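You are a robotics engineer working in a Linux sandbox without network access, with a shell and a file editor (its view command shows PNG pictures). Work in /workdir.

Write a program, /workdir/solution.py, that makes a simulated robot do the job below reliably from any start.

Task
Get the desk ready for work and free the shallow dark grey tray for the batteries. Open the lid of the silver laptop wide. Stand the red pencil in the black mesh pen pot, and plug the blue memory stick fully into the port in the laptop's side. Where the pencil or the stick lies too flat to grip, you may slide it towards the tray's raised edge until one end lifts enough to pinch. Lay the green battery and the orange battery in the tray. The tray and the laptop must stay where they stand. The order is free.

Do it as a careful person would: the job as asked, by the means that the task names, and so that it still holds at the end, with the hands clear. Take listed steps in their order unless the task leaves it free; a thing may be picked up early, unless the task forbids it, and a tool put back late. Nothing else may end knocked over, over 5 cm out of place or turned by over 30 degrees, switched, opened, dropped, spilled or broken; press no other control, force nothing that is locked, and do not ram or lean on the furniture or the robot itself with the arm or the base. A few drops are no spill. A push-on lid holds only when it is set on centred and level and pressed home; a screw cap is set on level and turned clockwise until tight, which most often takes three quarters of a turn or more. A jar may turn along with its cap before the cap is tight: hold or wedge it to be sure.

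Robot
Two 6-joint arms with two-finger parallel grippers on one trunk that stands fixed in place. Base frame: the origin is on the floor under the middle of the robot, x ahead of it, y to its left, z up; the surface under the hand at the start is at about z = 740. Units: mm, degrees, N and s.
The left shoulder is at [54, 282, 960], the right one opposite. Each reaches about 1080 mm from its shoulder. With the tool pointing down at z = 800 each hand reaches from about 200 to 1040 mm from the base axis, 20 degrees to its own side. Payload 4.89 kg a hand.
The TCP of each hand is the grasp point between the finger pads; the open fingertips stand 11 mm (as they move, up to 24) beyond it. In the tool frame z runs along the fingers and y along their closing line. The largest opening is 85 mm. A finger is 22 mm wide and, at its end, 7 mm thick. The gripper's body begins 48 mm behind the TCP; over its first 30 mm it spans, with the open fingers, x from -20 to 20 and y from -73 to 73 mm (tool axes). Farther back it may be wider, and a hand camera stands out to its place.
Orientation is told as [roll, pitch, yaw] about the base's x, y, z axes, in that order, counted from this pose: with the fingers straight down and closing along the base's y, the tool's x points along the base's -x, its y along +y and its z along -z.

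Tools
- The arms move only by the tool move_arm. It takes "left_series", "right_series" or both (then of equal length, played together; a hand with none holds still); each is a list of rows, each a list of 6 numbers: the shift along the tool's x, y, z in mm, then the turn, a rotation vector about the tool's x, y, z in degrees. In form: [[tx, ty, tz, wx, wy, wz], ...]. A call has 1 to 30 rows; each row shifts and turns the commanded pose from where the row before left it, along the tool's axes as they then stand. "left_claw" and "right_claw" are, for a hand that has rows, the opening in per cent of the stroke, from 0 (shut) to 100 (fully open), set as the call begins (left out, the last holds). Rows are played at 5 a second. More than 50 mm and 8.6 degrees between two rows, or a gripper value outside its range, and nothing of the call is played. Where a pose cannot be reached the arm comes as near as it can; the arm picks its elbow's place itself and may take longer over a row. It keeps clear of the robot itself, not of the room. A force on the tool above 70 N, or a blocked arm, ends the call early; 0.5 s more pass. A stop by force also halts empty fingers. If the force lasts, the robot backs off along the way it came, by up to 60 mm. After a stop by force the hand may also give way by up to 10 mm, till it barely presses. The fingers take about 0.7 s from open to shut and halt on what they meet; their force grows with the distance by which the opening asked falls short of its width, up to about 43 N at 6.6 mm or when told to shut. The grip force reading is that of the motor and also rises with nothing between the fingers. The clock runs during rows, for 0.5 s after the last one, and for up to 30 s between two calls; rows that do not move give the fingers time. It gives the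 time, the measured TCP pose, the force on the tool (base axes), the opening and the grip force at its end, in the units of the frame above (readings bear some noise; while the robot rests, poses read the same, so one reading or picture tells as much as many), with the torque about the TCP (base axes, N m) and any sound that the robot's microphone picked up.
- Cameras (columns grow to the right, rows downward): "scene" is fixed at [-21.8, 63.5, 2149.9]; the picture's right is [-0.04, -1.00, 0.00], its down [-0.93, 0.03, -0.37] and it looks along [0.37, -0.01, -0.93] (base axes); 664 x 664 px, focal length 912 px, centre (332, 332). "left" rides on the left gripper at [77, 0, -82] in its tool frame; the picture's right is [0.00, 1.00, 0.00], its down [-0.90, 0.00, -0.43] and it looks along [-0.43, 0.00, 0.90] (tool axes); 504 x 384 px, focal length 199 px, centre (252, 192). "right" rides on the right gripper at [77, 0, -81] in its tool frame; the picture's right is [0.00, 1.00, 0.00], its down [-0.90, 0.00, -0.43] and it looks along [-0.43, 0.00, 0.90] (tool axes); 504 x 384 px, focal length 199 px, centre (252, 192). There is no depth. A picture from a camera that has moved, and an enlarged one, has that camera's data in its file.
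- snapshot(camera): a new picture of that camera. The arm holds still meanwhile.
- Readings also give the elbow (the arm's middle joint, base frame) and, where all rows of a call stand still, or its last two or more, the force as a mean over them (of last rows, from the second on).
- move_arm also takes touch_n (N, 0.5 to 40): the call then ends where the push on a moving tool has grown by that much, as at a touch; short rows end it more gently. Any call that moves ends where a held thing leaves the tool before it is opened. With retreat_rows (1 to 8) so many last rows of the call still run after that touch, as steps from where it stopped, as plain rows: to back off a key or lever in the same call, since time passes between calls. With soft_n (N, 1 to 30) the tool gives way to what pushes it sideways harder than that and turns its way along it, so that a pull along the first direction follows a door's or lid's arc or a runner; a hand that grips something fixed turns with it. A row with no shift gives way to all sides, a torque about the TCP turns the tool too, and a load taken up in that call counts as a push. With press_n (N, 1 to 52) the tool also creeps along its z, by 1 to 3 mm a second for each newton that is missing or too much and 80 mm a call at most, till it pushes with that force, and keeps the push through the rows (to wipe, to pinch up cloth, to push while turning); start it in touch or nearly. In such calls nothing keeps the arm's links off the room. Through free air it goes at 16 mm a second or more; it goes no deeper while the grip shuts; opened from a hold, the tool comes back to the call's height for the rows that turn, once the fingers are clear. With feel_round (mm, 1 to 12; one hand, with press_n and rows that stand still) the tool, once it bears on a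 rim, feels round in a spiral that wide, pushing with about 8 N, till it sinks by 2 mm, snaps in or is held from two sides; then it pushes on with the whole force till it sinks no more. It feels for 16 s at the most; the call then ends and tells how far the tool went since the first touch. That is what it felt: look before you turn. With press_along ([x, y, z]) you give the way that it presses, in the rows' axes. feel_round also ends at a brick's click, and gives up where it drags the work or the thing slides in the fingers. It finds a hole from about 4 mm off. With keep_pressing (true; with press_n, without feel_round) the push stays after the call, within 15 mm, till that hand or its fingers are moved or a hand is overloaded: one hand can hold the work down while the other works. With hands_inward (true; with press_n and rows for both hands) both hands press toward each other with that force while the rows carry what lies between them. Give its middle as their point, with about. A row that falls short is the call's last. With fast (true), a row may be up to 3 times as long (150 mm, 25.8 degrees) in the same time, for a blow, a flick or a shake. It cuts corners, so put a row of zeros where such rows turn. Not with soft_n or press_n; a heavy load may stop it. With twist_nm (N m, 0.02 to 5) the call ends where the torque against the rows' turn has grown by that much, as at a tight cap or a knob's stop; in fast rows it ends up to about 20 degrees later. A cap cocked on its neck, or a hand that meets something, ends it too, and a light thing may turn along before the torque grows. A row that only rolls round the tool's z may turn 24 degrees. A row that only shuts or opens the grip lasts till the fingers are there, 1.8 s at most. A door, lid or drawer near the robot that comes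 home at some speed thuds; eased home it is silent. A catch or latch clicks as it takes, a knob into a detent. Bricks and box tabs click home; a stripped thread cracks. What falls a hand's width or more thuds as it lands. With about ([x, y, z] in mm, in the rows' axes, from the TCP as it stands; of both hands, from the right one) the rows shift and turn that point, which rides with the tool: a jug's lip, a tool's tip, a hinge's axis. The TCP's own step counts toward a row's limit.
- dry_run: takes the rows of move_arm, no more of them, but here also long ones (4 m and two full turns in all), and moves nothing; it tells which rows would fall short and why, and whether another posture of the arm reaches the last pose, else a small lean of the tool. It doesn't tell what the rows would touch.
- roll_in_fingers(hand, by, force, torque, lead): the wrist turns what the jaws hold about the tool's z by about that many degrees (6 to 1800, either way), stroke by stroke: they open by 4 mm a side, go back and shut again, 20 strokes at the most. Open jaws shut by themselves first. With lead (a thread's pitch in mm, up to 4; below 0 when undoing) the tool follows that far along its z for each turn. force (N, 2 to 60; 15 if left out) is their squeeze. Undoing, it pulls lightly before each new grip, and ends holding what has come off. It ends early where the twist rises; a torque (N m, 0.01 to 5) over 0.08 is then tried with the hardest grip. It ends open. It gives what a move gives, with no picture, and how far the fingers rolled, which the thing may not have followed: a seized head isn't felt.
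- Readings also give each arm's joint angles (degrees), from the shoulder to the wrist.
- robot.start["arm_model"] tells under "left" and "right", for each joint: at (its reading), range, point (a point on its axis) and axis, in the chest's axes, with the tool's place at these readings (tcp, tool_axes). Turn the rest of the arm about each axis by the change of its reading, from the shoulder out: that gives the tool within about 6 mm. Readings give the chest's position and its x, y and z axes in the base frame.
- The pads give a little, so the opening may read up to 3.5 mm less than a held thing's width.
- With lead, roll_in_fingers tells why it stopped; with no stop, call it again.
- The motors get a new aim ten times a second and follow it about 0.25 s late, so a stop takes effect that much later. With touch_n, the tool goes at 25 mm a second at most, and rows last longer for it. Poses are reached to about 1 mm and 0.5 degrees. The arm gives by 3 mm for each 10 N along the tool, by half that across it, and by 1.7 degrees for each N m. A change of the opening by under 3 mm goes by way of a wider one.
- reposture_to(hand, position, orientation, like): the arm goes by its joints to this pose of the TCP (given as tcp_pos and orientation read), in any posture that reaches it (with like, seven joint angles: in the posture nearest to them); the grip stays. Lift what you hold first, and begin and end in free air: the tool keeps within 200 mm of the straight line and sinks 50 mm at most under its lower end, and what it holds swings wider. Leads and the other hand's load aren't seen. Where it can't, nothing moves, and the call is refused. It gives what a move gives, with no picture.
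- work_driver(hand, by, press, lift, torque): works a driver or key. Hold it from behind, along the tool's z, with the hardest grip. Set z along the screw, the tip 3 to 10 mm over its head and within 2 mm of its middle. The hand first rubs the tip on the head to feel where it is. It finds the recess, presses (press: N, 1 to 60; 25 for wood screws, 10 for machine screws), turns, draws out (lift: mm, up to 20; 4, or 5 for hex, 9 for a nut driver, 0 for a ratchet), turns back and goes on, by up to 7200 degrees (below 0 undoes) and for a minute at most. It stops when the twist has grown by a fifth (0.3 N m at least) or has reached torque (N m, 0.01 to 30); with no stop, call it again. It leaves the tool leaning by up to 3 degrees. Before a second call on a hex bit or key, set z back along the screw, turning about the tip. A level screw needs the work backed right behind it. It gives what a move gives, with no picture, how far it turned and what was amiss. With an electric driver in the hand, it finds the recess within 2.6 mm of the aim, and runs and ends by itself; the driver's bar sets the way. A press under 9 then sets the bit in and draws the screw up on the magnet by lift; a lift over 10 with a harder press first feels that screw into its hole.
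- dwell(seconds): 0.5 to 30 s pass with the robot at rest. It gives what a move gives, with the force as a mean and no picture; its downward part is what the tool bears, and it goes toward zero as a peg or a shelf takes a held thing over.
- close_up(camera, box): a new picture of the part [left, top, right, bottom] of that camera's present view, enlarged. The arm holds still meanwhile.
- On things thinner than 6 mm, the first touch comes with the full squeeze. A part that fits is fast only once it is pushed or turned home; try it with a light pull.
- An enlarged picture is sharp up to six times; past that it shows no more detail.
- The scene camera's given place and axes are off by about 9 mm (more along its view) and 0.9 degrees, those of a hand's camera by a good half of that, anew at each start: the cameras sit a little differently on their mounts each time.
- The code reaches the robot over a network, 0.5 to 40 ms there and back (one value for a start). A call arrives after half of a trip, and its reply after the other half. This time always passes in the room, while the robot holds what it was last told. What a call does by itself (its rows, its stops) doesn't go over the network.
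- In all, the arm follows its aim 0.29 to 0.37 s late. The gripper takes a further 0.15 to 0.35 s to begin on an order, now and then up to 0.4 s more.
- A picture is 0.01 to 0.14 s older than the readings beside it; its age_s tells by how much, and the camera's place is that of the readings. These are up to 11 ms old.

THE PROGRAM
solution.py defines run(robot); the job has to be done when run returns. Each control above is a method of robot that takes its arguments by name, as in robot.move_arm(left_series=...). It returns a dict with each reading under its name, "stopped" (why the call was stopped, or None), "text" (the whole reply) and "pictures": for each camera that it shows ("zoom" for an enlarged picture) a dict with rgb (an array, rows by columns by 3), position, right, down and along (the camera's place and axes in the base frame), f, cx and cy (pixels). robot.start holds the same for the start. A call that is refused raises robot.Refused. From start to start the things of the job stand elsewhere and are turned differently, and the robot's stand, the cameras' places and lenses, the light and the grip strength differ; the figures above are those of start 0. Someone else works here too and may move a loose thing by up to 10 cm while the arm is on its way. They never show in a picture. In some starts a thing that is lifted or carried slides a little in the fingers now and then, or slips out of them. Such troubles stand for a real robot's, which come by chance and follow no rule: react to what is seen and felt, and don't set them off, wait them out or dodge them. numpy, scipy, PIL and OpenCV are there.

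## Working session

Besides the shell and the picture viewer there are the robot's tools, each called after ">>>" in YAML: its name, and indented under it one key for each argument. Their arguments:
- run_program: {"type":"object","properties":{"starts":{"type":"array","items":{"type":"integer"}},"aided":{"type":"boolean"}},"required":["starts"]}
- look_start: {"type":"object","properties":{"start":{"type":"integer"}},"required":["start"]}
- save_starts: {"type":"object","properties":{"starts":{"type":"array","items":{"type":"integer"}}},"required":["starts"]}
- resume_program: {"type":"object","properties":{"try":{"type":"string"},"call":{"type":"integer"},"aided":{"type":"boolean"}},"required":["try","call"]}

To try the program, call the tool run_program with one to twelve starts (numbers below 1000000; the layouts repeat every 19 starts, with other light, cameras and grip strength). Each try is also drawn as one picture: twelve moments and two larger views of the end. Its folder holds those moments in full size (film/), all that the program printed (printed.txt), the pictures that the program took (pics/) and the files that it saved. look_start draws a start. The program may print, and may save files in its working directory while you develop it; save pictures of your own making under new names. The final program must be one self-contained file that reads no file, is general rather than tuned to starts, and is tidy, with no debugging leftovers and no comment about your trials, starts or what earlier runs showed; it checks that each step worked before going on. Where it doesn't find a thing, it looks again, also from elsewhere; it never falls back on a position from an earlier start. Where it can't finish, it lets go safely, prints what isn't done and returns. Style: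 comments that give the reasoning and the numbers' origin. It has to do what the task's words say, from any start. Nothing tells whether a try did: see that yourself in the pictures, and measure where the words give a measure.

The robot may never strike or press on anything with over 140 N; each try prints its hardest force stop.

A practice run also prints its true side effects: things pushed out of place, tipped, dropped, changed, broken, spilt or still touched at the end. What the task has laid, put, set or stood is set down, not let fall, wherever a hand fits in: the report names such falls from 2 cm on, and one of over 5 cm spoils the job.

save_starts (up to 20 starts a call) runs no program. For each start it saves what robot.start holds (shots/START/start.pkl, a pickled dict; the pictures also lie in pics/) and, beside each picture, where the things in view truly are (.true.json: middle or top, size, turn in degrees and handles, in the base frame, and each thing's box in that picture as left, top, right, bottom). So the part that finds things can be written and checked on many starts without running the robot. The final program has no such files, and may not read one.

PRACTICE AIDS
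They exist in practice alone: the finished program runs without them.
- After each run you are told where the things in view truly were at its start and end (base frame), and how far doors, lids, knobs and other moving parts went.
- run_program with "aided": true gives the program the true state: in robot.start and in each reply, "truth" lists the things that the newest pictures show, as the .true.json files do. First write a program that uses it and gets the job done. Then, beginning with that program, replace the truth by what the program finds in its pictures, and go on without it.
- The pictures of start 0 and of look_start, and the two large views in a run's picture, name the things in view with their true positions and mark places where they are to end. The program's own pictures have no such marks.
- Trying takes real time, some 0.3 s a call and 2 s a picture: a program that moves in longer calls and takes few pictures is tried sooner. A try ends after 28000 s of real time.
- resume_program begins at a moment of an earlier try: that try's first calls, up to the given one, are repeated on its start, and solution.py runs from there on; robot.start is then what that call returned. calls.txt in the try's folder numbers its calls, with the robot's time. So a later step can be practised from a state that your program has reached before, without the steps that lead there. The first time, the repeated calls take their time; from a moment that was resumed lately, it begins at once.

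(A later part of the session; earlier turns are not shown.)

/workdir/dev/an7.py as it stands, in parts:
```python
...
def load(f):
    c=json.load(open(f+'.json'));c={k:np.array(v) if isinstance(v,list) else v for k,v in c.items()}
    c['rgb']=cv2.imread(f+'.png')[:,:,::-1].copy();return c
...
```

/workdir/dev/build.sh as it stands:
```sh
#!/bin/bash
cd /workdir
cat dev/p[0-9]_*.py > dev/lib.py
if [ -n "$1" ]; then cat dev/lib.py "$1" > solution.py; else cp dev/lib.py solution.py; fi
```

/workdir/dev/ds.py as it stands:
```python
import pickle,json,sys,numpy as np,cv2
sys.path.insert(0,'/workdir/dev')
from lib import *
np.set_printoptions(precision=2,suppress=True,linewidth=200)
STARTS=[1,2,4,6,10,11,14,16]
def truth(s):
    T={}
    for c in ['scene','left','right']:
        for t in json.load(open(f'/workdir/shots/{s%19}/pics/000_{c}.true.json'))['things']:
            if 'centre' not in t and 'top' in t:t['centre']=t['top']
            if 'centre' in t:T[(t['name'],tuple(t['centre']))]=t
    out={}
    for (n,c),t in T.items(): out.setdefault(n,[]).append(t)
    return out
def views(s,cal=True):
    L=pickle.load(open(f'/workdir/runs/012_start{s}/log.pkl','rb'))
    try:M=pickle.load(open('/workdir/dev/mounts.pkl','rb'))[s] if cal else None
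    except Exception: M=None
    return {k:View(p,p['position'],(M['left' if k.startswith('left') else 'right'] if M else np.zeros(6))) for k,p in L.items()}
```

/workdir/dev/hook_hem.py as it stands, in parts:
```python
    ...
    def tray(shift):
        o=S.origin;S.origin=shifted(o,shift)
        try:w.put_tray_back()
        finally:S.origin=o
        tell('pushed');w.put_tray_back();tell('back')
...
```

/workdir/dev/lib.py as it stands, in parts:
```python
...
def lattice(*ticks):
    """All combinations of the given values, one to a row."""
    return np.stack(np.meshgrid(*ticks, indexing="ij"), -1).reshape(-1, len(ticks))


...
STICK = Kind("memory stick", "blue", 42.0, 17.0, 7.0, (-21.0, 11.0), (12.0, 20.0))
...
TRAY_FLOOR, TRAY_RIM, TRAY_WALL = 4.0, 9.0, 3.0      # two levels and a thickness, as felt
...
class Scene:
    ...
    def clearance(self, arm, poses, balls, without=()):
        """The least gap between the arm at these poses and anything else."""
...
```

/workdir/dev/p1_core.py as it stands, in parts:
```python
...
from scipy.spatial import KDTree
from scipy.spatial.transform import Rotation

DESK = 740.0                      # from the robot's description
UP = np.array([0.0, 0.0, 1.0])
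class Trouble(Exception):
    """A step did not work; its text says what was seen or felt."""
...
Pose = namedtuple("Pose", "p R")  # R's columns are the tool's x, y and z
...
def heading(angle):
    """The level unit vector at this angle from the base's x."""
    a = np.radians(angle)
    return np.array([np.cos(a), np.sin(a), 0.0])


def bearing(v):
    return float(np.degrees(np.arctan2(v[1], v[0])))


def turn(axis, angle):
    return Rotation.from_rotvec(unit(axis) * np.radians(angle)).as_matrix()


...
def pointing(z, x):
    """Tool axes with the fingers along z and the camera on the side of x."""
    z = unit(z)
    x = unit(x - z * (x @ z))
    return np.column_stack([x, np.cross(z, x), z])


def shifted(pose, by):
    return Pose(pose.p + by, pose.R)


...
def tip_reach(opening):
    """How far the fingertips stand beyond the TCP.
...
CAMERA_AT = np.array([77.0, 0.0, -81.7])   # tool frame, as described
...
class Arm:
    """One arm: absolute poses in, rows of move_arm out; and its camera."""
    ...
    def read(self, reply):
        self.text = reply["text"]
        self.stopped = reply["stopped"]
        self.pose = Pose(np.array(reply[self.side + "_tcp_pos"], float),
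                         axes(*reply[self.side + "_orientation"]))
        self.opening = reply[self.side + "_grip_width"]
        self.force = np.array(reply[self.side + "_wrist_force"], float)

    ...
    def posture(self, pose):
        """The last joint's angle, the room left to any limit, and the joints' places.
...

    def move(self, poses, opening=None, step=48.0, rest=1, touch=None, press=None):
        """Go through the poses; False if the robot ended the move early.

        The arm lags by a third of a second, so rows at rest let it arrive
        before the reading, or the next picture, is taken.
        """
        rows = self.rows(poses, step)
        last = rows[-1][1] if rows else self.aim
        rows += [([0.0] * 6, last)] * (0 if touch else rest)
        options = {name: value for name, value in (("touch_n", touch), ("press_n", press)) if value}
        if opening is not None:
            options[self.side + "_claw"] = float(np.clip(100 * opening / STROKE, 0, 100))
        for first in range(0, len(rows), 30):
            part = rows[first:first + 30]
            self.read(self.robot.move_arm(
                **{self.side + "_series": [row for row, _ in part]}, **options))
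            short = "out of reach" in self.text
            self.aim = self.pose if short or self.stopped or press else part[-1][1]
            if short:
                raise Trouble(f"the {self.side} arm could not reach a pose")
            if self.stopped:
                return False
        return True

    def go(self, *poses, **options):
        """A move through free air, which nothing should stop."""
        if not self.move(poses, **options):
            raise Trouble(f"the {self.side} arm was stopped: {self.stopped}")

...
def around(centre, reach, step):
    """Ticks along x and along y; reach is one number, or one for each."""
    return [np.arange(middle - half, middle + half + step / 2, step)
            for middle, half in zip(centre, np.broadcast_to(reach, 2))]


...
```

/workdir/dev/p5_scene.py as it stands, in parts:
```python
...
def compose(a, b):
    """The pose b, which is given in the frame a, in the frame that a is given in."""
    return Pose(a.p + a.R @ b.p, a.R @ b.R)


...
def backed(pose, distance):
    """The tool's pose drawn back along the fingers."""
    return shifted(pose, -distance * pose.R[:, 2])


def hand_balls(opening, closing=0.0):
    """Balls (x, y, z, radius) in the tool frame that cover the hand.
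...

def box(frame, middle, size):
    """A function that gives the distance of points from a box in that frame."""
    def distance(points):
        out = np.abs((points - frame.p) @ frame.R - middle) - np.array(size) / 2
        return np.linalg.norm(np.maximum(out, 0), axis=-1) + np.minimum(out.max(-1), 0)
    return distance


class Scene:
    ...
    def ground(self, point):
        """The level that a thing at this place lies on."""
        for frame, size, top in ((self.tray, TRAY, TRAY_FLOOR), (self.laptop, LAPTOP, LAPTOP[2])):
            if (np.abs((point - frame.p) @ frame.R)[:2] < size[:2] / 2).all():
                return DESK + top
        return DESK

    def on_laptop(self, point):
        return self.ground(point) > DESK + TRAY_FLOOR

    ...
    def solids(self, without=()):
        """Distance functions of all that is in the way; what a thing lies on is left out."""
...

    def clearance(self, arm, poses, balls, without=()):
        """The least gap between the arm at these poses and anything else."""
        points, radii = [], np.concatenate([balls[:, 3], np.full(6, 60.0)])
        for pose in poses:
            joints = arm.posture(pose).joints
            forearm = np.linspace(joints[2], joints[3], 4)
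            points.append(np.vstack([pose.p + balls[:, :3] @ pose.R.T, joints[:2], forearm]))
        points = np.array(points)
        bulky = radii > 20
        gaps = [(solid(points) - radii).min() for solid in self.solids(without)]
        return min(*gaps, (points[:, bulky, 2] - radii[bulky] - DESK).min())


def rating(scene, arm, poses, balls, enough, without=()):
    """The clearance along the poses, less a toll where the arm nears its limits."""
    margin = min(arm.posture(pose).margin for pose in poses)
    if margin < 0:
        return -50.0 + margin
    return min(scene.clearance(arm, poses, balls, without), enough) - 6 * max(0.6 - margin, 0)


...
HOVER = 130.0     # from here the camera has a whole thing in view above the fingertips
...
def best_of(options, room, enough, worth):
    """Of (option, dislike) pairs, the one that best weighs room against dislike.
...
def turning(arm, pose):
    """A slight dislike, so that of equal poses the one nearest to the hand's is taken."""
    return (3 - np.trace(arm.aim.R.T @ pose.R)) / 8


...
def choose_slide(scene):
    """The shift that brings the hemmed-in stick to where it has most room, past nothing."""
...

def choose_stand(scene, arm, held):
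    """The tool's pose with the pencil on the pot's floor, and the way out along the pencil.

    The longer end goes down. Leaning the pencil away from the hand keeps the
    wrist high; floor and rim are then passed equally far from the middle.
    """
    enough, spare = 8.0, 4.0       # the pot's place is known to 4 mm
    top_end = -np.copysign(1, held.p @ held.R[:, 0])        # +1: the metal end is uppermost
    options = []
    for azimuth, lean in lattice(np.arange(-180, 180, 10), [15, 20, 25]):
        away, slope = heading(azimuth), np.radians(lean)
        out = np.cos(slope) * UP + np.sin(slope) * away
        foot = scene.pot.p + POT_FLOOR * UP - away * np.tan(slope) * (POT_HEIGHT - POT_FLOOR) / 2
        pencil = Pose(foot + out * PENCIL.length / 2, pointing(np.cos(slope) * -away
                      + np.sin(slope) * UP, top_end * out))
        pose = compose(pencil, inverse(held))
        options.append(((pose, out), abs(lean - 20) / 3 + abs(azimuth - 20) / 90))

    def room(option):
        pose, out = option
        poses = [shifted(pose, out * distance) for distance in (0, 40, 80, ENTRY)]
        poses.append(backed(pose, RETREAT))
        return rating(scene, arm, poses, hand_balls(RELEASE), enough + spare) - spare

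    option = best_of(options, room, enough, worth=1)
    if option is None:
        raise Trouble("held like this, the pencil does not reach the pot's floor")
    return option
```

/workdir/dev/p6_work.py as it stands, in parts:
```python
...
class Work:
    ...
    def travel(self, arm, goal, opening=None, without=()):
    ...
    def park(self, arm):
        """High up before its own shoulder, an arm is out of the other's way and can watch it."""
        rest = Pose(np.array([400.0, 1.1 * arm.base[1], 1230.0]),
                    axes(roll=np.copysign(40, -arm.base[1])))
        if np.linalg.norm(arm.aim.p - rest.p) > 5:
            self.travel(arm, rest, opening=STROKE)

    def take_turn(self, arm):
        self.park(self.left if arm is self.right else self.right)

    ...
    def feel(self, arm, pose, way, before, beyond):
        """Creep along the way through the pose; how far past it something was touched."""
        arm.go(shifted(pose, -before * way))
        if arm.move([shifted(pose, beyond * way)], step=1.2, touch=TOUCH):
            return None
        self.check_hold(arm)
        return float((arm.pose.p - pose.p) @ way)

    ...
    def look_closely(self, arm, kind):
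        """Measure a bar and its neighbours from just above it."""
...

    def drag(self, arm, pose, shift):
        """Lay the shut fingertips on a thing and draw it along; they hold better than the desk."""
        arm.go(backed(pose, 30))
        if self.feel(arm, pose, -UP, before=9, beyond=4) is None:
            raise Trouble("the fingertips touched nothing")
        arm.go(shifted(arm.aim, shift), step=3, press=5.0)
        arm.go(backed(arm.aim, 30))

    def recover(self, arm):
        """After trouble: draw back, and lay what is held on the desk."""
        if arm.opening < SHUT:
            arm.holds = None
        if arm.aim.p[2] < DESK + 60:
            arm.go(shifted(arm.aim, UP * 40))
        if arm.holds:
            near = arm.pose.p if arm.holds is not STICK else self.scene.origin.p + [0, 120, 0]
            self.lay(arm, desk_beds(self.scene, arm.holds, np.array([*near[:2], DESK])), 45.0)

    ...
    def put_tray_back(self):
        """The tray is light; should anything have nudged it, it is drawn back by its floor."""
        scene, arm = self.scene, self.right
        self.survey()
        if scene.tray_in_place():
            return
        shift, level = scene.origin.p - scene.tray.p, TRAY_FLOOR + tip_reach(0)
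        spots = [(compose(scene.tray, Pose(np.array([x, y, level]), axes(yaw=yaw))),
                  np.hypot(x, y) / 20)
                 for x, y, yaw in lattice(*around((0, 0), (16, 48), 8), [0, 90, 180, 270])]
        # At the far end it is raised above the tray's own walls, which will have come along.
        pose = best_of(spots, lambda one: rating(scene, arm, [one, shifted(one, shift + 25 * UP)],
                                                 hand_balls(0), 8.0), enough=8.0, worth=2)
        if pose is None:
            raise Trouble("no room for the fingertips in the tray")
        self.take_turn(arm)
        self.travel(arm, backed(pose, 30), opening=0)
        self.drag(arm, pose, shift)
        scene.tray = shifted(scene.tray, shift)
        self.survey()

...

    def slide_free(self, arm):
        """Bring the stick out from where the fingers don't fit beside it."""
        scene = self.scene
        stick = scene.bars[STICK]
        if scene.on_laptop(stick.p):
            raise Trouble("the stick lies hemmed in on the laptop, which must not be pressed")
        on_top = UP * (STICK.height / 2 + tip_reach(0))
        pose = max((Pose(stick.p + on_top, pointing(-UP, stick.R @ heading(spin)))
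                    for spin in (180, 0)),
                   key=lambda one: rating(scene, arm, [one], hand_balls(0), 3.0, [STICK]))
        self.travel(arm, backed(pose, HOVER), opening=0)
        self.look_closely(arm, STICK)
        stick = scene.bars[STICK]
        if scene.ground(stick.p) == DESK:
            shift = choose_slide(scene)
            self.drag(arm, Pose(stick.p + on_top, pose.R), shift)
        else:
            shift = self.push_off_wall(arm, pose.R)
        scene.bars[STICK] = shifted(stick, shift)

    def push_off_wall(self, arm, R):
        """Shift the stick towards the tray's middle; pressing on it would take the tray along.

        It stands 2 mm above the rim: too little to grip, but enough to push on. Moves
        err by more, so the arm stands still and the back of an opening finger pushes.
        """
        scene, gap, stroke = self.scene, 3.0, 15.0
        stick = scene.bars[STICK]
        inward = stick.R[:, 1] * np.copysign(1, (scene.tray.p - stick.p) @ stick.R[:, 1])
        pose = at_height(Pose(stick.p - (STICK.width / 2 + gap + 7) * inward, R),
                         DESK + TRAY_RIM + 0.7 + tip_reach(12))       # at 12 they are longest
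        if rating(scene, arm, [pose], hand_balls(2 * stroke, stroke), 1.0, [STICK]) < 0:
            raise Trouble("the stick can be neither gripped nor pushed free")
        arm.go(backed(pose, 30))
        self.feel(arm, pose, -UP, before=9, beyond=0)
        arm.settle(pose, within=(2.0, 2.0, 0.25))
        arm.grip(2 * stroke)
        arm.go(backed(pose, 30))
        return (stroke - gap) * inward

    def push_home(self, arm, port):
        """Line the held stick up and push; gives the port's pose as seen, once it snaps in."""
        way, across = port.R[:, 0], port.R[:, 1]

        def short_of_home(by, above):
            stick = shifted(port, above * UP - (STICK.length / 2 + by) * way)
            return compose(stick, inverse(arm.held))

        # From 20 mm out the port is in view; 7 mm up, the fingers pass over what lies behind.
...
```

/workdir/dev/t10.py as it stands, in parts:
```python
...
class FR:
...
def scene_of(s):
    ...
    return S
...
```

```bash
cd /workdir; cat dev/hook.py dev/hook_hem.py dev/mv.py; cat runs/029_start7/printed.txt | head -80
```

```text
# ---- development hooks (not part of the final program)
import pickle as _pk, traceback as _tb, time as _time
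_LOG=[];_VIEWS={}
def _wrap(name):
    f=globals()[name]
    def g(view,*a,**k):
        r=f(view,*a,**k)
        vs=[v[0] if isinstance(v,tuple) else v for v in view] if isinstance(view,list) else [view]
        for v in vs:
            if not hasattr(v,'_id'):
                v._id=len(_VIEWS);_VIEWS[v._id]=dict(png=cv2.imencode('.png',v.rgb.astype('u1'))[1].tobytes(),f=v.focal,c=v.centre,given=tuple(v.given),p=v.p,R=v.R)
        plain=lambda x:tuple(plain(y) for y in x) if isinstance(x,tuple) else x
        who=[fr.name for fr in _tb.extract_stack()[:-1] if fr.filename==_tb.extract_stack()[-1].filename][-3:]
        _LOG.append(dict(cam=(vs[0].p,vs[0].R),f=name,views=[v._id for v in vs],args=plain(tuple(a)),kw=k,res=plain(r),who=who,t=_T[0]))
        return r
    globals()[name]=g
for _n in ('fit_bar','fit_tray','fit_pot','fit_foot','fit_laptop','fit_port','pencil_in_pot','mount_error','clutter'):_wrap(_n)
_T=[0.];_MOVES=[]
_read=Arm.read
def _rd(self,reply):
    _read(self,reply);_T[0]=reply['time']
    extra=[l for l in reply['text'].split('\n') if l.startswith('heard')]
    who=[fr.name for fr in _tb.extract_stack()[:-2] if fr.filename==_tb.extract_stack()[-1].filename][-4:]
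    _MOVES.append(dict(t=reply['time'],side=self.side,p=self.pose.p,R=self.pose.R,w=self.opening,F=self.force,stop=self.stopped,heard=extra,who=who))
    if extra or (self.stopped and 'as much as was asked' not in self.stopped):print('  ',reply['time'],self.side,who[-2:],'' if 'as much as was asked' in (self.stopped or '') else self.stopped,extra)
    if 'out of reach' in reply['text']:print('   SHORT',who[-3:],[l for l in reply['text'].split('\n') if 'reach' in l])
Arm.read=_rd
_run=run
def run(robot):
    try:_run(robot)
    finally:
        print('time',_T[0]);_pk.dump(dict(log=_LOG,views=_VIEWS,moves=_MOVES),open('log.pkl','wb'))


# ---- development hooks (not part of the final program)
import pickle as _pk, traceback as _tb, time as _time
_LOG=[];_VIEWS={}
def _wrap(name):
    f=globals()[name]
    def g(view,*a,**k):
        r=f(view,*a,**k)
        vs=[v[0] if isinstance(v,tuple) else v for v in view] if isinstance(view,list) else [view]
        for v in vs:
            if not hasattr(v,'_id'):
                v._id=len(_VIEWS);_VIEWS[v._id]=dict(png=cv2.imencode('.png',v.rgb.astype('u1'))[1].tobytes(),f=v.focal,c=v.centre,given=tuple(v.given),p=v.p,R=v.R)
        plain=lambda x:tuple(plain(y) for y in x) if isinstance(x,tuple) else x
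        who=[fr.name for fr in _tb.extract_stack()[:-1] if fr.filename==_tb.extract_stack()[-1].filename][-3:]
        _LOG.append(dict(cam=(vs[0].p,vs[0].R),f=name,views=[v._id for v in vs],args=plain(tuple(a)),kw=k,res=plain(r),who=who,t=_T[0]))
        return r
    globals()[name]=g
for _n in ('fit_bar','fit_tray','fit_pot','fit_foot','fit_laptop','fit_port','pencil_in_pot','mount_error','clutter'):_wrap(_n)
_T=[0.];_MOVES=[]
_read=Arm.read
def _rd(self,reply):
    _read(self,reply);_T[0]=reply['time']
    extra=[l for l in reply['text'].split('\n') if l.startswith('heard')]
    who=[fr.name for fr in _tb.extract_stack()[:-2] if fr.filename==_tb.extract_stack()[-1].filename][-4:]
    _MOVES.append(dict(t=reply['time'],side=self.side,p=self.pose.p,R=self.pose.R,w=self.opening,F=self.force,stop=self.stopped,heard=extra,who=who))
    if extra or (self.stopped and 'as much as was asked' not in self.stopped):print('  ',reply['time'],self.side,who[-2:],'' if 'as much as was asked' in (self.stopped or '') else self.stopped,extra)
    if 'out of reach' in reply['text']:print('   SHORT',who[-3:],[l for l in reply['text'].split('\n') if 'reach' in l])
Arm.read=_rd
_run=run
def run(robot):
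    try:_run(robot)
    finally:
        print('time',_T[0]);_pk.dump(dict(log=_LOG,views=_VIEWS,moves=_MOVES),open('log.pkl','wb'))

_cg=choose_grip
def choose_grip(scene,arm,kind):
    g=_cg(scene,arm,kind);_G[0]=g;return g
_G=[None]
def _run(robot):
    w=Work(robot);w.get_bearings();S=w.scene
    def tell(tag):
        w.survey()
        tr=robot.snapshot(camera='right')['truth'];tr=tr['things'] if isinstance(tr,dict) else tr
        o=[(t['name'][:7],(np.array(t.get('top',t.get('centre')))-S.origin.p).round().tolist(),t['yaw']) for t in tr if t['name'] in('rechargeable battery','memory stick') or (t['name']=='battery tray' and 'top' in t)]
        print('  ',tag,o)
    def fetch(arm,kind):
        for _ in range(4):
            try:w.pick(arm,kind);print('   picked',g(),arm.opening,arm.held.p.round(1));return
            except NoRoom as e:print('   ',e);w.slide_free(arm);print('     tray',(S.tray.p-S.origin.p)[:2].round(),'stick est',(S.bars[kind].p-S.tray.p)[:2].round())
            except Trouble as e:print('   ',e);w.recover(arm);w.survey(kind)
        raise Trouble('gave up')
    def plant(arm,kind,x,y,yaw,z,up):
        if not arm.holds:w.survey(kind);fetch(arm,kind)
        bed=compose(S.tray,Pose(np.array([x,y,z+up]),turn(UP,yaw)))
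        pose=compose(bed,inverse(arm.held))
        w.travel(arm,backed(pose,40));arm.go(pose,step=8);arm.settle(pose);arm.holds=None
        arm.grip(arm.opening+6);arm.go(backed(pose,50))
    def g():
        G=_G[0];return f'w{G.width}/{G.opening} tilt {np.degrees(np.arccos(-G.pose.R[2,2].clip(-1,1))):.0f}'
    def guard(f):
        return w.attempt('test',f)
    def stick(x,y,yaw):
        plant(w.left,STICK,x,y,yaw,7.5,4.5);tell('planted');fetch(w.left,STICK)
    def batt(kind,x,y,yaw):
        plant(w.right,kind,x,y,yaw,7,9.);tell('planted')
        w.survey(kind);w.pick(w.right,kind);print('   picked',g(),w.right.opening,w.right.held.p.round(1));w.set_aside(w.right);tell('after')
    def tray(shift):
        o=S.origin;S.origin=shifted(o,shift)
        try:w.put_tray_back()
        finally:S.origin=o
        tell('pushed');w.put_tray_back();tell('back')
    for a in CASES[int(robot.start['right_tcp_pos'][0]*10)%1]:
        print(a);guard(lambda:dict(s=stick,b=batt,t=tray)[a[0]](*a[1:]))
CASES=[[('s',-19,25,90),('s',26,35,90),('s',-22,-30,80),('s',0,55,0),('s',12,42,-135),('s',-26,0,90),('s',0,0,90)]]
from rl import *
L,view=loadrun(sys.argv[1]);t0,t1=float(sys.argv[2]),float(sys.argv[3])
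for m in L['moves']:
    if t0<=m['t']<=t1:
        e=Rotation.from_matrix(m['R']@np.diag([-1.,1,-1])).as_euler('xyz',True)
        print(m['t'],m['side'][0],m['p'].round(1),e.round(0),'w',m['w'],'F',m['F'].round(1),'.'.join(m['who'][-3:]),'STOP' if m['stop'] else '',*m['heard'])
('s', -19, 25, 90)
   picked w17.0/29.0 tilt 0 16.8 [-6.   0.  21.9]
   planted [('memory ', [-18.0, 26.0, 7.0], -63.0), ('recharg', [-104.0, -265.0, 7.0], 34.0), ('battery', [1.0, 1.0, 4.0], -90.0), ('recharg', [-23.0, -192.0, 7.0], 82.0)]
    no room to grip the memory stick
     tray [1. 1.] stick est [-8. 24.]
    no room to grip the memory stick
     tray [11.  1.] stick est [-7. 25.]
   picked w17.0/25.0 tilt 0 17.1 [-6.   0.  21.1]
('s', 26, 35, 90)
   planted [('memory ', [41.0, 34.0, 7.0], -160.0), ('recharg', [-104.0, -265.0, 7.0], 34.0), ('battery', [16.0, 0.0, 4.0], -91.0), ('recharg', [-23.0, -192.0, 7.0], 82.0)]
    no room to grip the memory stick
     tray [15. -0.] stick est [14. 35.]
   picked w17.0/25.0 tilt 0 17.1 [-6.   0.  21.5]
('s', -22, -30, 80)
   planted [('memory ', [-7.0, -30.0, 7.0], 22.0), ('recharg', [-104.0, -265.0, 7.0], 34.0), ('battery', [16.0, 0.0, 4.0], -91.0), ('recharg', [-23.0, -192.0, 7.0], 82.0)]
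    no room to grip the memory stick
     tray [16. -1.] stick est [-12. -32.]
    no room to grip the memory stick
     tray [23. -1.] stick est [ -9. -32.]
    no room to grip the memory stick
     tray [31. -3.] stick est [ -7. -33.]
   picked w17.0/25.0 tilt 30 16.8 [ 0.2  0.  27.6]
('s', 0, 55, 0)
   planted [('memory ', [37.0, 52.0, 7.0], -95.0), ('recharg', [-104.0, -265.0, 7.0], 34.0), ('battery', [36.0, -3.0, 4.0], -88.0), ('recharg', [-23.0, -192.0, 7.0], 82.0)]
    no room to grip the memory stick
     tray [36. -4.] stick est [ 1. 45.]
    no room to grip the memory stick
     tray [ 35. -14.] stick est [ 2. 44.]
    no room to grip the memory stick
     tray [ 35. -24.] stick est [ 2. 43.]
    no room to grip the memory stick
     tray [ 36. -32.] stick est [ 2. 41.]
Trying to test: gave up.
('s', 12, 42, -135)
    no room to grip the memory stick
     tray [ 37. -39.] stick est [ 1. 35.]
   picked w17.0/25.0 tilt 0 17.3 [-6.  0. 22.]
   planted [('memory ', [49.0, -6.0, 7.0], -132.0), ('recharg', [-104.0, -265.0, 7.0], 34.0), ('battery', [38.0, -48.0, 4.0], -89.0), ('recharg', [-23.0, -192.0, 7.0], 82.0)]
   picked w17.0/25.0 tilt 15 16.7 [-10.8   0.   21.4]
('s', -26, 0, 90)
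   planted [('memory ', [12.0, -46.0, 7.0], -1.0), ('recharg', [-104.0, -265.0, 7.0], 34.0), ('battery', [37.0, -49.0, 4.0], -89.0), ('recharg', [-23.0, -192.0, 7.0], 82.0)]
    no room to grip the memory stick
     tray [ 37. -49.] stick est [-14.   4.]
    no room to grip the memory stick
     tray [ 44. -49.] stick est [-11.   4.]
    no room to grip the memory stick
     tray [ 53. -48.] stick est [-9.  4.]
    no room to grip the memory stick
     tray [ 61. -48.] stick est [-6.  5.]
Trying to test: gave up.
('s', 0, 0, 90)
    a finger came down on something beside the memory stick
     tray [ 68. -48.] stick est [-3.  5.]
   picked w17.0/25.0 tilt 0 16.9 [-6.   0.  21.3]
   planted [('memory ', [75.0, -48.0, 7.0], -4.0), ('recharg', [-104.0, -265.0, 7.0], 34.0), ('battery', [76.0, -48.0, 4.0], -90.0), ('recharg', [-23.0, -192.0, 7.0], 82.0)]
   picked w17.0/29.0 tilt 0 17.0 [-6.   0.  21.2]
time 902.3
```

```bash
cd /workdir; mkdir -p dev/old029; cp dev/p[0-9]_*.py dev/old029/
python - <<'EOF'
import re
p='/workdir/dev/p1_core.py'; s=open(p).read()
s=s.replace('''    def move(self, poses, opening=None, step=48.0, rest=1, touch=None, press=None):
        """Go through the poses; False if the robot ended the move early.

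        The arm lags by a third of a second, so rows at rest let it arrive
        before the reading, or the next picture, is taken.
        """
        rows = self.rows(poses, step)
        last = rows[-1][1] if rows else self.aim
        rows += [([0.0] * 6, last)] * (0 if touch else rest)
        options = {name: value for name, value in (("touch_n", touch), ("press_n", press)) if value}
''','''    def move(self, poses, opening=None, step=48.0, rest=1, **options):
        """Go through the poses, with move_arm's options; False if it ended the move early.

        The arm lags by a third of a second, so rows at rest let it arrive
        before the reading, or the next picture, is taken.
        """
        rows = self.rows(poses, step)
        last = rows[-1][1] if rows else self.aim
        rows += [([0.0] * 6, last)] * (0 if "touch_n" in options else rest)
''')
s=s.replace('''            self.aim = self.pose if short or self.stopped or press else part[-1][1]
''','''            self.aim = self.pose if short or self.stopped or "press_n" in options else part[-1][1]
''')
open(p,'w').write(s)
p='/workdir/dev/p6_work.py'; s=open(p).read()
s=s.replace('touch=','touch_n=').replace('press=5.0','press_n=5.0')
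a=s.index('    def slide_free(self, arm):'); b=s.index('    def push_home(self, arm, port):')
s=s[:a]+'''    def slide_free(self, arm):
        """Bring the stick out from where the fingers don't fit beside it."""
        scene = self.scene
        stick = scene.bars[STICK]
        if scene.on_laptop(stick.p):
            raise Trouble("the stick lies hemmed in on the laptop, which must not be pressed")
        on_top = UP * (STICK.height / 2 + tip_reach(0))
        pose = max((Pose(stick.p + on_top, pointing(-UP, stick.R @ heading(spin)))
                    for spin in (180, 0)),
                   key=lambda one: rating(scene, arm, [one], hand_balls(0), 3.0, [STICK]))
        self.travel(arm, backed(pose, HOVER), opening=0)
        self.look_closely(arm, STICK)
        stick, shift = scene.bars[STICK], choose_slide(scene)
        if scene.ground(stick.p) == DESK:
            self.drag(arm, Pose(stick.p + on_top, pose.R), shift)
        else:
            self.drag_in_tray(stick.p + on_top, shift)
        scene.bars[STICK] = shifted(stick, shift)

    def drag_in_tray(self, point, shift):
        """The light tray would come along, so one hand holds it down while the other drags.

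        Each works at its own end of the tray, with its camera turned outward.
        """
        scene = self.scene
        end = scene.tray.R[:, 1] * np.copysign(1, (point - scene.tray.p) @ scene.tray.R[:, 1])
        arm, helper = (self.left, self.right) if end[1] > 0 else (self.right, self.left)
        hold, pose = choose_hold(scene, helper, -end), Pose(point, pointing(-UP, end))
        self.take_turn(helper)
        self.travel(helper, shifted(hold, 30 * UP), opening=0)
        if self.feel(helper, hold, -UP, before=9, beyond=4) is None:
            raise Trouble("the fingertips did not touch the tray")
        helper.go(rest=10, press_n=12.0, press_along=list(hold.R.T @ -UP), keep_pressing=True)
        self.travel(arm, backed(pose, 30), opening=0)
        self.drag(arm, pose, shift)
        self.park(arm)
        helper.go(shifted(helper.aim, 30 * UP), step=10)

'''+s[b:]
open(p,'w').write(s)
p='/workdir/dev/p5_scene.py'; s=open(p).read()
s=s.replace('''def choose_stand(scene, arm, held):''','''def choose_hold(scene, arm, end):
    """A pose with the shut fingertips on the tray's floor, far towards that end.

    The hand leans out over the end by 35 degrees, to leave room for the other.
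    """
    R = turn(np.cross(UP, end), 35) @ pointing(-UP, end)
    corner = R @ [11.0, 0.0, tip_reach(0)]           # the fingertips' lowest
    floor = scene.tray.p + TRAY_FLOOR * UP
    spots = [(Pose(floor + out * end + aside * np.cross(UP, end) - corner, R),
              (abs(aside) - out) / 4) for out, aside in lattice([56, 50, 44], [0, -10, 10, -20, 20])]
    pose = best_of(spots, lambda one: rating(scene, arm, [one], hand_balls(0), 5.0), 5.0, worth=2)
    if pose is None:
        raise Trouble("no room to hold the tray down")
    return pose


def choose_stand(scene, arm, held):''')
open(p,'w').write(s)
EOF
grep -n "touch_n\|press_n" dev/p6_work.py; sed -n 1,60p dev/t10.py
```

```text
77:        if arm.move([shifted(pose, beyond * way)], step=1.2, touch_n=TOUCH):
322:        arm.go(shifted(arm.aim, shift), step=3, press_n=5.0)
338:            arm.move([at_height(arm.aim, DESK)], step=5, touch_n=TOUCH)
372:        if not arm.move([under(226, entry)], touch_n=5.0):
376:        arm.move([under(226, angle) for angle in np.linspace(entry, LID_AIM, 20)], touch_n=12.0)
466:        helper.go(rest=10, press_n=12.0, press_along=list(hold.R.T @ -UP), keep_pressing=True)
507:            arm.move([short_of_home(-8, higher)], step=0.8, touch_n=7.0)
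571:            free = arm.move([shifted(pose, 25 * out)], step=5, touch_n=TOUCH)
from ds import *
import time
class FR:
    def __init__(s,st):s.start=st
def scene_of(s):
    T=truth(s);off=np.array(T['laptop'][0]['centre'])-[478,254,746]
    S=Scene();S.tray=Pose(np.array([440,-100,740.])+off,np.eye(3));S.laptop=Pose(np.array([478,254,740.])+off,turn(UP,4));S.lids=[113.];S.origin=S.tray
    S.foot=Pose(np.array([666,-125,740.])+off,np.eye(3));S.pot=Pose(np.array([*T['pen pot'][0]['centre'][:2],740.]),np.eye(3))
    for kind,t in zip(BARS,T['rechargeable battery']+T['pencil']+T['memory stick']):
        S.bars[kind]=Pose(np.array(t['centre']),turn(UP,t['yaw']+{'g':90,'o':90,'p':180,'m':0}[kind.name[0]]))
    return S
def desc(S,A,kind,g):
    b=S.bars[kind];loc=(g.pose.p+g.pose.R[:,2]*22-b.p)@b.R
    cl=S.clearance(A,[backed(g.pose,d) for d in (0,12,30,60)],hand_balls(g.opening),[kind])
    return f"{kind.name[0]} al{loc[0]:4.0f} w{g.width:.0f}/{g.opening:.0f} t{np.degrees(np.arccos(-g.pose.R[2,2].clip(-1,1))):2.0f} c{cl:3.0f} m{A.posture(g.pose).margin:.1f}"
if __name__=='__main__':
  for s in range(19):
    st=pickle.load(open(f'/workdir/shots/{s}/start.pkl','rb'));r=FR(st);L,R=Arm(r,'left'),Arm(r,'right');S=scene_of(s);out=[];t0=time.time()
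    for kind in (STICK,GREEN,ORANGE,PENCIL):
        A=L if kind is STICK else R
        try:
            g=choose_grip(S,A,kind);out.append(desc(S,A,kind,g))
            held=compose(inverse(g.pose),S.bars.pop(kind))
            if kind is STICK: out[-1]+=f' {held.R[0,0]:.0f}'
            if kind in(GREEN,ORANGE):
                p=choose_bed(S,A,kind,held,g.width+9,tray_beds(S,kind),7);S.bars[kind]=compose(p,held);b=compose(inverse(S.tray),S.bars[kind]);out[-1]+=f' >{b.p[0]:.0f},{b.p[1]:.0f},{bearing(b.R[:,0]):.0f}'
            if kind is PENCIL:
                p,o=choose_stand(S,A,held);out[-1]+=f' >az{bearing(o):.0f} l{np.degrees(np.arccos(o[2])):.0f} cam{p.R[2,0]:.0f} m{A.posture(p).margin:.1f} c{S.clearance(A,[p],hand_balls(30)):.0f}'
        except Trouble as e: out.append(str(e))
    print(s,' | '.join(out),round(time.time()-t0,1))
```

```bash
cd /workdir/dev; ./build.sh; cat > t30.py <<'EOF'
from t10 import *
for s in range(19):
    st=pickle.load(open(f'/workdir/shots/{s}/start.pkl','rb'));r=FR(st);L,R=Arm(r,'left'),Arm(r,'right');S=scene_of(s);out=[]
    S.bars[STICK]=Pose(S.tray.p+[20,0,7.5],turn(UP,90))
    for A,B,end in((R,L,np.array([0,-1.,0])),(L,R,np.array([0,1.,0]))):
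        try:
            p=choose_hold(S,A,end);c=p.p+p.R@[11,0,tip_reach(0)]-S.tray.p
            q=Pose(S.bars[STICK].p+[0,0,27],pointing(-UP,-end))
            out.append(f'{A.side} {c.round()} c{S.clearance(A,[p],hand_balls(0)):.0f} m{A.posture(p).margin:.1f} | drag c{S.clearance(B,[q],hand_balls(0),[STICK]):.1f} m{B.posture(q).margin:.1f}')
        except Trouble as e: out.append(str(e))
    print(s,out,choose_slide(S).round())
EOF
python t30.py
```

```text
0 ['right [  0. -56.   4.] c6 m1.0 | drag c8.2 m1.0', 'left [ 0. 56.  4.] c6 m1.0 | drag c8.2 m1.0'] [-22.  12.   0.]
1 ['right [  0. -56.   4.] c6 m1.0 | drag c8.2 m1.0', 'left [ 0. 56.  4.] c6 m1.0 | drag c8.2 m1.0'] [-22.  12.   0.]
2 ['right [  0. -56.   4.] c6 m1.0 | drag c8.2 m1.0', 'left [ 0. 56.  4.] c6 m1.0 | drag c8.2 m1.0'] [-22.  12.   0.]
3 ['right [  0. -56.   4.] c6 m1.0 | drag c8.2 m1.0', 'left [ 0. 56.  4.] c6 m1.0 | drag c8.2 m1.0'] [-22.  12.   0.]
4 ['no room to hold the tray down', 'left [ 0. 56.  4.] c6 m1.0 | drag c8.2 m1.0'] [-22.  12.   0.]
5 ['right [  0. -56.   4.] c6 m1.0 | drag c8.2 m1.0', 'left [ 0. 56.  4.] c6 m1.0 | drag c8.2 m1.0'] [-22.  12.   0.]
6 ['right [-10. -50.   4.] c5 m1.0 | drag c8.2 m1.0', 'left [ 0. 56.  4.] c6 m1.0 | drag c8.2 m1.0'] [-22.  12.   0.]
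7 ['right [  0. -56.   4.] c6 m1.0 | drag c8.2 m1.0', 'left [ 0. 56.  4.] c6 m1.0 | drag c8.2 m1.0'] [-22.  12.   0.]
8 ['right [  0. -56.   4.] c6 m1.0 | drag c8.2 m1.0', 'left [ 0. 56.  4.] c6 m1.0 | drag c8.2 m1.0'] [-22.  12.   0.]
9 ['right [  0. -56.   4.] c6 m1.0 | drag c8.2 m1.0', 'left [ 0. 56.  4.] c6 m1.0 | drag c8.2 m1.0'] [-22.  12.   0.]
10 ['right [  0. -56.   4.] c6 m1.0 | drag c8.2 m1.0', 'left [ 0. 56.  4.] c6 m1.0 | drag c8.2 m1.0'] [-22.  12.   0.]
11 ['right [  0. -56.   4.] c6 m1.0 | drag c-8.8 m1.0', 'left [ 0. 56.  4.] c6 m1.0 | drag c-8.8 m1.0'] [-22.  12.   0.]
12 ['right [  0. -56.   4.] c6 m1.0 | drag c8.2 m1.0', 'left [ 0. 56.  4.] c6 m1.0 | drag c8.2 m1.0'] [-22.  12.   0.]
13 ['right [  0. -56.   4.] c6 m1.0 | drag c8.2 m1.0', 'left [ 0. 56.  4.] c6 m1.0 | drag c8.2 m1.0'] [-22.  12.   0.]
14 ['right [  0. -56.   4.] c6 m1.0 | drag c8.2 m1.0', 'left [ 0. 56.  4.] c6 m1.0 | drag c8.2 m1.0'] [-22.  12.   0.]
15 ['right [  0. -56.   4.] c6 m1.0 | drag c8.2 m1.0', 'left [ 0. 56.  4.] c6 m1.0 | drag c8.2 m1.0'] [-22.  12.   0.]
16 ['right [  0. -56.   4.] c6 m1.0 | drag c8.2 m1.0', 'left [ 0. 56.  4.] c6 m1.0 | drag c8.2 m1.0'] [-22.  12.   0.]
17 ['right [  0. -56.   4.] c6 m1.0 | drag c8.2 m1.0', 'left [ 0. 56.  4.] c6 m1.0 | drag c8.2 m1.0'] [-22.  12.   0.]
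18 ['right [  0. -56.   4.] c6 m1.0 | drag c8.2 m1.0', 'left [ 0. 56.  4.] c6 m1.0 | drag c8.2 m1.0'] [-22.  12.   0.]
```

```bash
cd /workdir; python - <<'EOF'
p='/workdir/dev/p5_scene.py'; s=open(p).read()
a=s.index('def choose_hold(scene, arm, end):'); b=s.index('def choose_stand(scene, arm, held):')
s=s[:a]+'''def choose_touch(scene, arm, spots, shift, outward=0.0, without=(), beside=None):
    """A pose that lays the shut fingertips on one of the spots, given as (point, dislike).

    It must stay clear over the shift too, and by 20 mm of the balls beside it, if there
    are any. The camera is liked to lie outward; the hand leans only where it must.
    """
    options, balls, enough = [], hand_balls(0), 5.0
    for azimuth, lean, spin in lattice(np.arange(0, 360, 45), [0, 20, 35], [0, 90, 180, 270]):
        R = turn(heading(azimuth + 90), lean) @ pointing(-UP, heading(azimuth + spin))
        lowest = R @ [*(-np.sign(R[2, :2].round(1)) * [11, 7]), tip_reach(0)]
        awkward = lean / 8 - np.sum(R @ CAMERA_AT * outward) / 50
        options += [(Pose(point - lowest, R), dislike + awkward) for point, dislike in spots]

    def room(pose):
        poses = [shifted(pose, 30 * UP), pose, shifted(pose, shift)]
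        gap = rating(scene, arm, poses, balls, enough, without)
        if beside is not None and gap >= 0:
            own = arm_balls(arm, poses[:2], balls).reshape(-1, 4)
            gap = min(gap, (cdist(own[:, :3], beside[:, :3]) - own[:, 3:] - beside[:, 3]).min() - 20)
        return gap

    pose = best_of([(pose, dislike + turning(arm, pose)) for pose, dislike in options],
                   room, enough, worth=1)
    if pose is None:
        raise Trouble(f"no room for the {arm.side} fingertips")
    return pose


def tray_spots(scene, liked):
    """Points on the tray's floor; the nearer to the liked one, the better."""
    points = [compose(scene.tray, Pose(np.array([x, y, TRAY_FLOOR]), np.eye(3))).p
              for x, y in lattice(*around((0, 0), (20, 50), 10))]
    return [(point, np.linalg.norm(point - liked) / 10) for point in points]


'''+s[b:]
a=s.index('    def clearance(self, arm, poses, balls, without=()):'); b=s.index('def rating(scene')
s=s[:a]+'''    def clearance(self, arm, poses, balls, without=()):
        """The least gap between the arm at these poses and anything else."""
        balls = arm_balls(arm, poses, balls)
        points, radii = balls[:, :3], balls[:, 3]
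        gaps = [(solid(points) - radii).min() for solid in self.solids(without)]
        return min(*gaps, (points[:, 2] - radii - DESK)[radii > 20].min())


'''+s[b:]
s=s.replace('''def box(frame, middle, size):''','''def arm_balls(arm, poses, balls):
    """The hand's balls, and six more for wrist and forearm, at all poses; in the base frame."""
    points = []
    for pose in poses:
        joints = arm.posture(pose).joints
        points += [pose.p + balls[:, :3] @ pose.R.T, joints[:2], np.linspace(*joints[2:], 4)]
    radii = np.tile(np.append(balls[:, 3], np.full(6, 60.0)), len(poses))
    return np.column_stack([np.vstack(points), radii])


def box(frame, middle, size):''')
s=s.replace("own = arm_balls(arm, poses[:2], balls).reshape(-1, 4)","own = arm_balls(arm, poses[:2], balls)")
open(p,'w').write(s)
p='/workdir/dev/p1_core.py'; s=open(p).read()
s=s.replace("from scipy.spatial.transform","from scipy.spatial.distance import cdist\nfrom scipy.spatial.transform")
open(p,'w').write(s)

p='/workdir/dev/p6_work.py'; s=open(p).read()
a=s.index('    def slide_free(self, arm):'); b=s.index('    def push_home(self, arm, port):')
s=s[:a]+'''    def slide_free(self, arm):
        """Bring the stick out from where the fingers don't fit beside it."""
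        scene = self.scene
        stick = scene.bars[STICK]
        if scene.on_laptop(stick.p):
            raise Trouble("the stick lies hemmed in on the laptop, which must not be pressed")
        pose = choose_touch(scene, arm, [(stick.p + 10 * UP, 0)], 0.0, without=[STICK])
        self.travel(arm, backed(pose, HOVER), opening=0)
        self.look_closely(arm, STICK)
        stick, shift = scene.bars[STICK], choose_slide(scene)
        top = [(stick.p + STICK.height / 2 * UP, 0)]
        if scene.ground(stick.p) == DESK:
            self.drag(arm, choose_touch(scene, arm, top, shift, without=[STICK]), shift)
        else:
            self.drag_in_tray(top, shift)
        scene.bars[STICK] = shifted(stick, shift)

    def drag_in_tray(self, spots, shift):
        """The light tray would come along, so the other hand holds down its far end."""
        scene, tray = self.scene, self.scene.tray
        end = tray.R[:, 1] * np.copysign(1, (scene.bars[STICK].p - tray.p) @ tray.R[:, 1])
        arm, helper = (self.left, self.right) if end[1] > 0 else (self.right, self.left)
        pose = choose_touch(scene, arm, spots, shift, end, [STICK])
        way = [shifted(pose, by) for by in (shift, 0.0, 60 * UP)]
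        hold = choose_touch(scene, helper, tray_spots(scene, tray.p - 60 * end), 0.0, -end,
                            beside=arm_balls(arm, way, hand_balls(0)))
        self.take_turn(helper)
        self.lay_fingertips(helper, hold)
        helper.go(rest=10, press_n=12.0, press_along=list(hold.R.T @ -UP), keep_pressing=True)
        self.drag(arm, pose, shift)
        self.park(arm)
        helper.go(shifted(helper.aim, 30 * UP), step=10)

'''+s[b:]
a=s.index('    def drag(self, arm, pose, shift):'); b=s.index('    def recover(self, arm):')
s=s[:a]+'''    def lay_fingertips(self, arm, pose):
        self.travel(arm, shifted(pose, 30 * UP), opening=0)
        if self.feel(arm, pose, -UP, before=9, beyond=4) is None:
            raise Trouble("the fingertips touched nothing")

    def drag(self, arm, pose, shift):
        """Lay the shut fingertips on a thing and draw it along; they hold better than the desk."""
        self.lay_fingertips(arm, pose)
        arm.go(shifted(arm.aim, shift), step=3, press_n=5.0, press_along=list(pose.R.T @ -UP))
        arm.go(shifted(arm.aim, 30 * UP))

'''+s[b:]
a=s.index('        shift, level = scene.origin.p - scene.tray.p'); b=s.index('        scene.tray = shifted(scene.tray, shift)')
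s=s[:a]+'''        shift = scene.origin.p - scene.tray.p
        # The tray's own walls come along, so the way is tested from above them.
        pose = choose_touch(scene, arm, tray_spots(scene, scene.tray.p), shift + 25 * UP)
        self.take_turn(arm)
        self.drag(arm, pose, shift)
'''+s[b:]
open(p,'w').write(s)
EOF
cd dev; ./build.sh; cat > t30.py <<'EOF'
from t10 import *
def d(p):
    return f"lean{np.degrees(np.arccos(-p.R[2,2].clip(-1,1))):.0f} az{bearing(-p.R[:,2]):.0f} cam{bearing(p.R[:,0]):.0f}"
for s in range(19):
    st=pickle.load(open(f'/workdir/shots/{s}/start.pkl','rb'));r=FR(st);L,R=Arm(r,'left'),Arm(r,'right');S=scene_of(s);out=[];t0=time.time()
    for xy in ([22,1],[-24,35],[24,-30]):
        S.bars[STICK]=stick=Pose(S.tray.p+[*xy,7.5],turn(UP,90))
        try:
            shift=choose_slide(S);top=[(stick.p+3.5*UP,0)];end=np.array([0,np.sign(xy[1]),0.]);A,B=(L,R) if end[1]>0 else (R,L)
            pose=choose_touch(S,A,top,shift,end,[STICK]);way=[shifted(pose,by) for by in (shift,0.,60*UP)]
            hold=choose_touch(S,B,tray_spots(S,S.tray.p-60*end),0.,-end,beside=arm_balls(A,way,hand_balls(0)))
            out.append(f'{shift[:2].round()} {d(pose)} / {(hold.p+24*hold.R[:,2]-S.tray.p)[:2].round()} {d(hold)}')
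        except Trouble as e: out.append(str(e))
    print(s,' | '.join(out),round(time.time()-t0,1))
EOF
python t30.py
```

```text
Still running in the background as job /tmp/bash_jobs.1000/13a5ee2b545a (pid 6584).
```

```bash
cat /tmp/bash_jobs.1000/13a5ee2b545a/stdout; kill -- -$(cat /tmp/bash_jobs.1000/13a5ee2b545a/pid); cd /workdir/dev; sed -i 's/for s in range(19):/for s in map(int,sys.argv[1:]):/' t30.py; timeout 200 python -u -m cProfile -s cumtime t30.py 0 2>&1 | head -30
```

```text
0 no room for the right fingertips | [ 25. -25.] lean0 az-180 cam90 / [  0. -41.] lean35 az-90 cam-90 | [-25.  25.] lean0 az-180 cam-90 / [ 0. 41.] lean35 az90 cam90 53.4
         20194781 function calls (20159392 primitive calls) in 54.161 seconds

   Ordered by: cumulative time

   ncalls  tottime  percall  cumtime  percall filename:lineno(function)
    529/1    0.007    0.000   54.218   54.218 {built-in method builtins.exec}
        1    0.003    0.003   54.218   54.218 t30.py:1(<module>)
        6    0.043    0.007   53.287    8.881 lib.py:974(choose_touch)
        6    0.054    0.009   53.036    8.839 lib.py:885(best_of)
     6183   10.950    0.002   52.975    0.009 lib.py:987(room)
     6183    0.063    0.000   26.721    0.004 lib.py:797(rating)
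     6003    0.454    0.000   19.589    0.003 lib.py:789(clearance)
    45615    1.986    0.000   16.770    0.000 lib.py:125(posture)
    10530    0.890    0.000   12.838    0.001 lib.py:691(arm_balls)
   183036    3.711    0.000   11.649    0.000 numeric.py:1556(cross)
     4524    0.043    0.000    9.461    0.002 distance.py:2793(cdist)
     4524    9.401    0.002    9.401    0.002 {built-in method scipy.spatial._distance_pybind.cdist_euclidean}
    74428    3.582    0.000    9.051    0.000 lib.py:703(distance)
   555330    1.982    0.000    7.325    0.000 numeric.py:1482(moveaxis)
80420/61871    0.074    0.000    7.108    0.000 {built-in method builtins.min}
    24732    0.050    0.000    7.043    0.000 lib.py:799(<genexpr>)
    45615    0.797    0.000    5.933    0.000 lib.py:117(wrist)
   277754    5.633    0.000    5.633    0.000 {method 'reduce' of 'numpy.ufunc' objects}
  1110660    2.862    0.000    4.442    0.000 numeric.py:1420(normalize_axis_tuple)
    74428    0.070    0.000    3.214    0.000 {method 'max' of 'numpy.ndarray' objects}
    74428    0.035    0.000    3.144    0.000 _methods.py:41(_amax)
   173565    1.034    0.000    2.988    0.000 _linalg.py:2623(norm)
       72    0.005    0.000    1.922    0.027 __init__.py:1(<module>)
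    27342    0.642    0.000    1.239    0.000 function_base.py:26(linspace)
```

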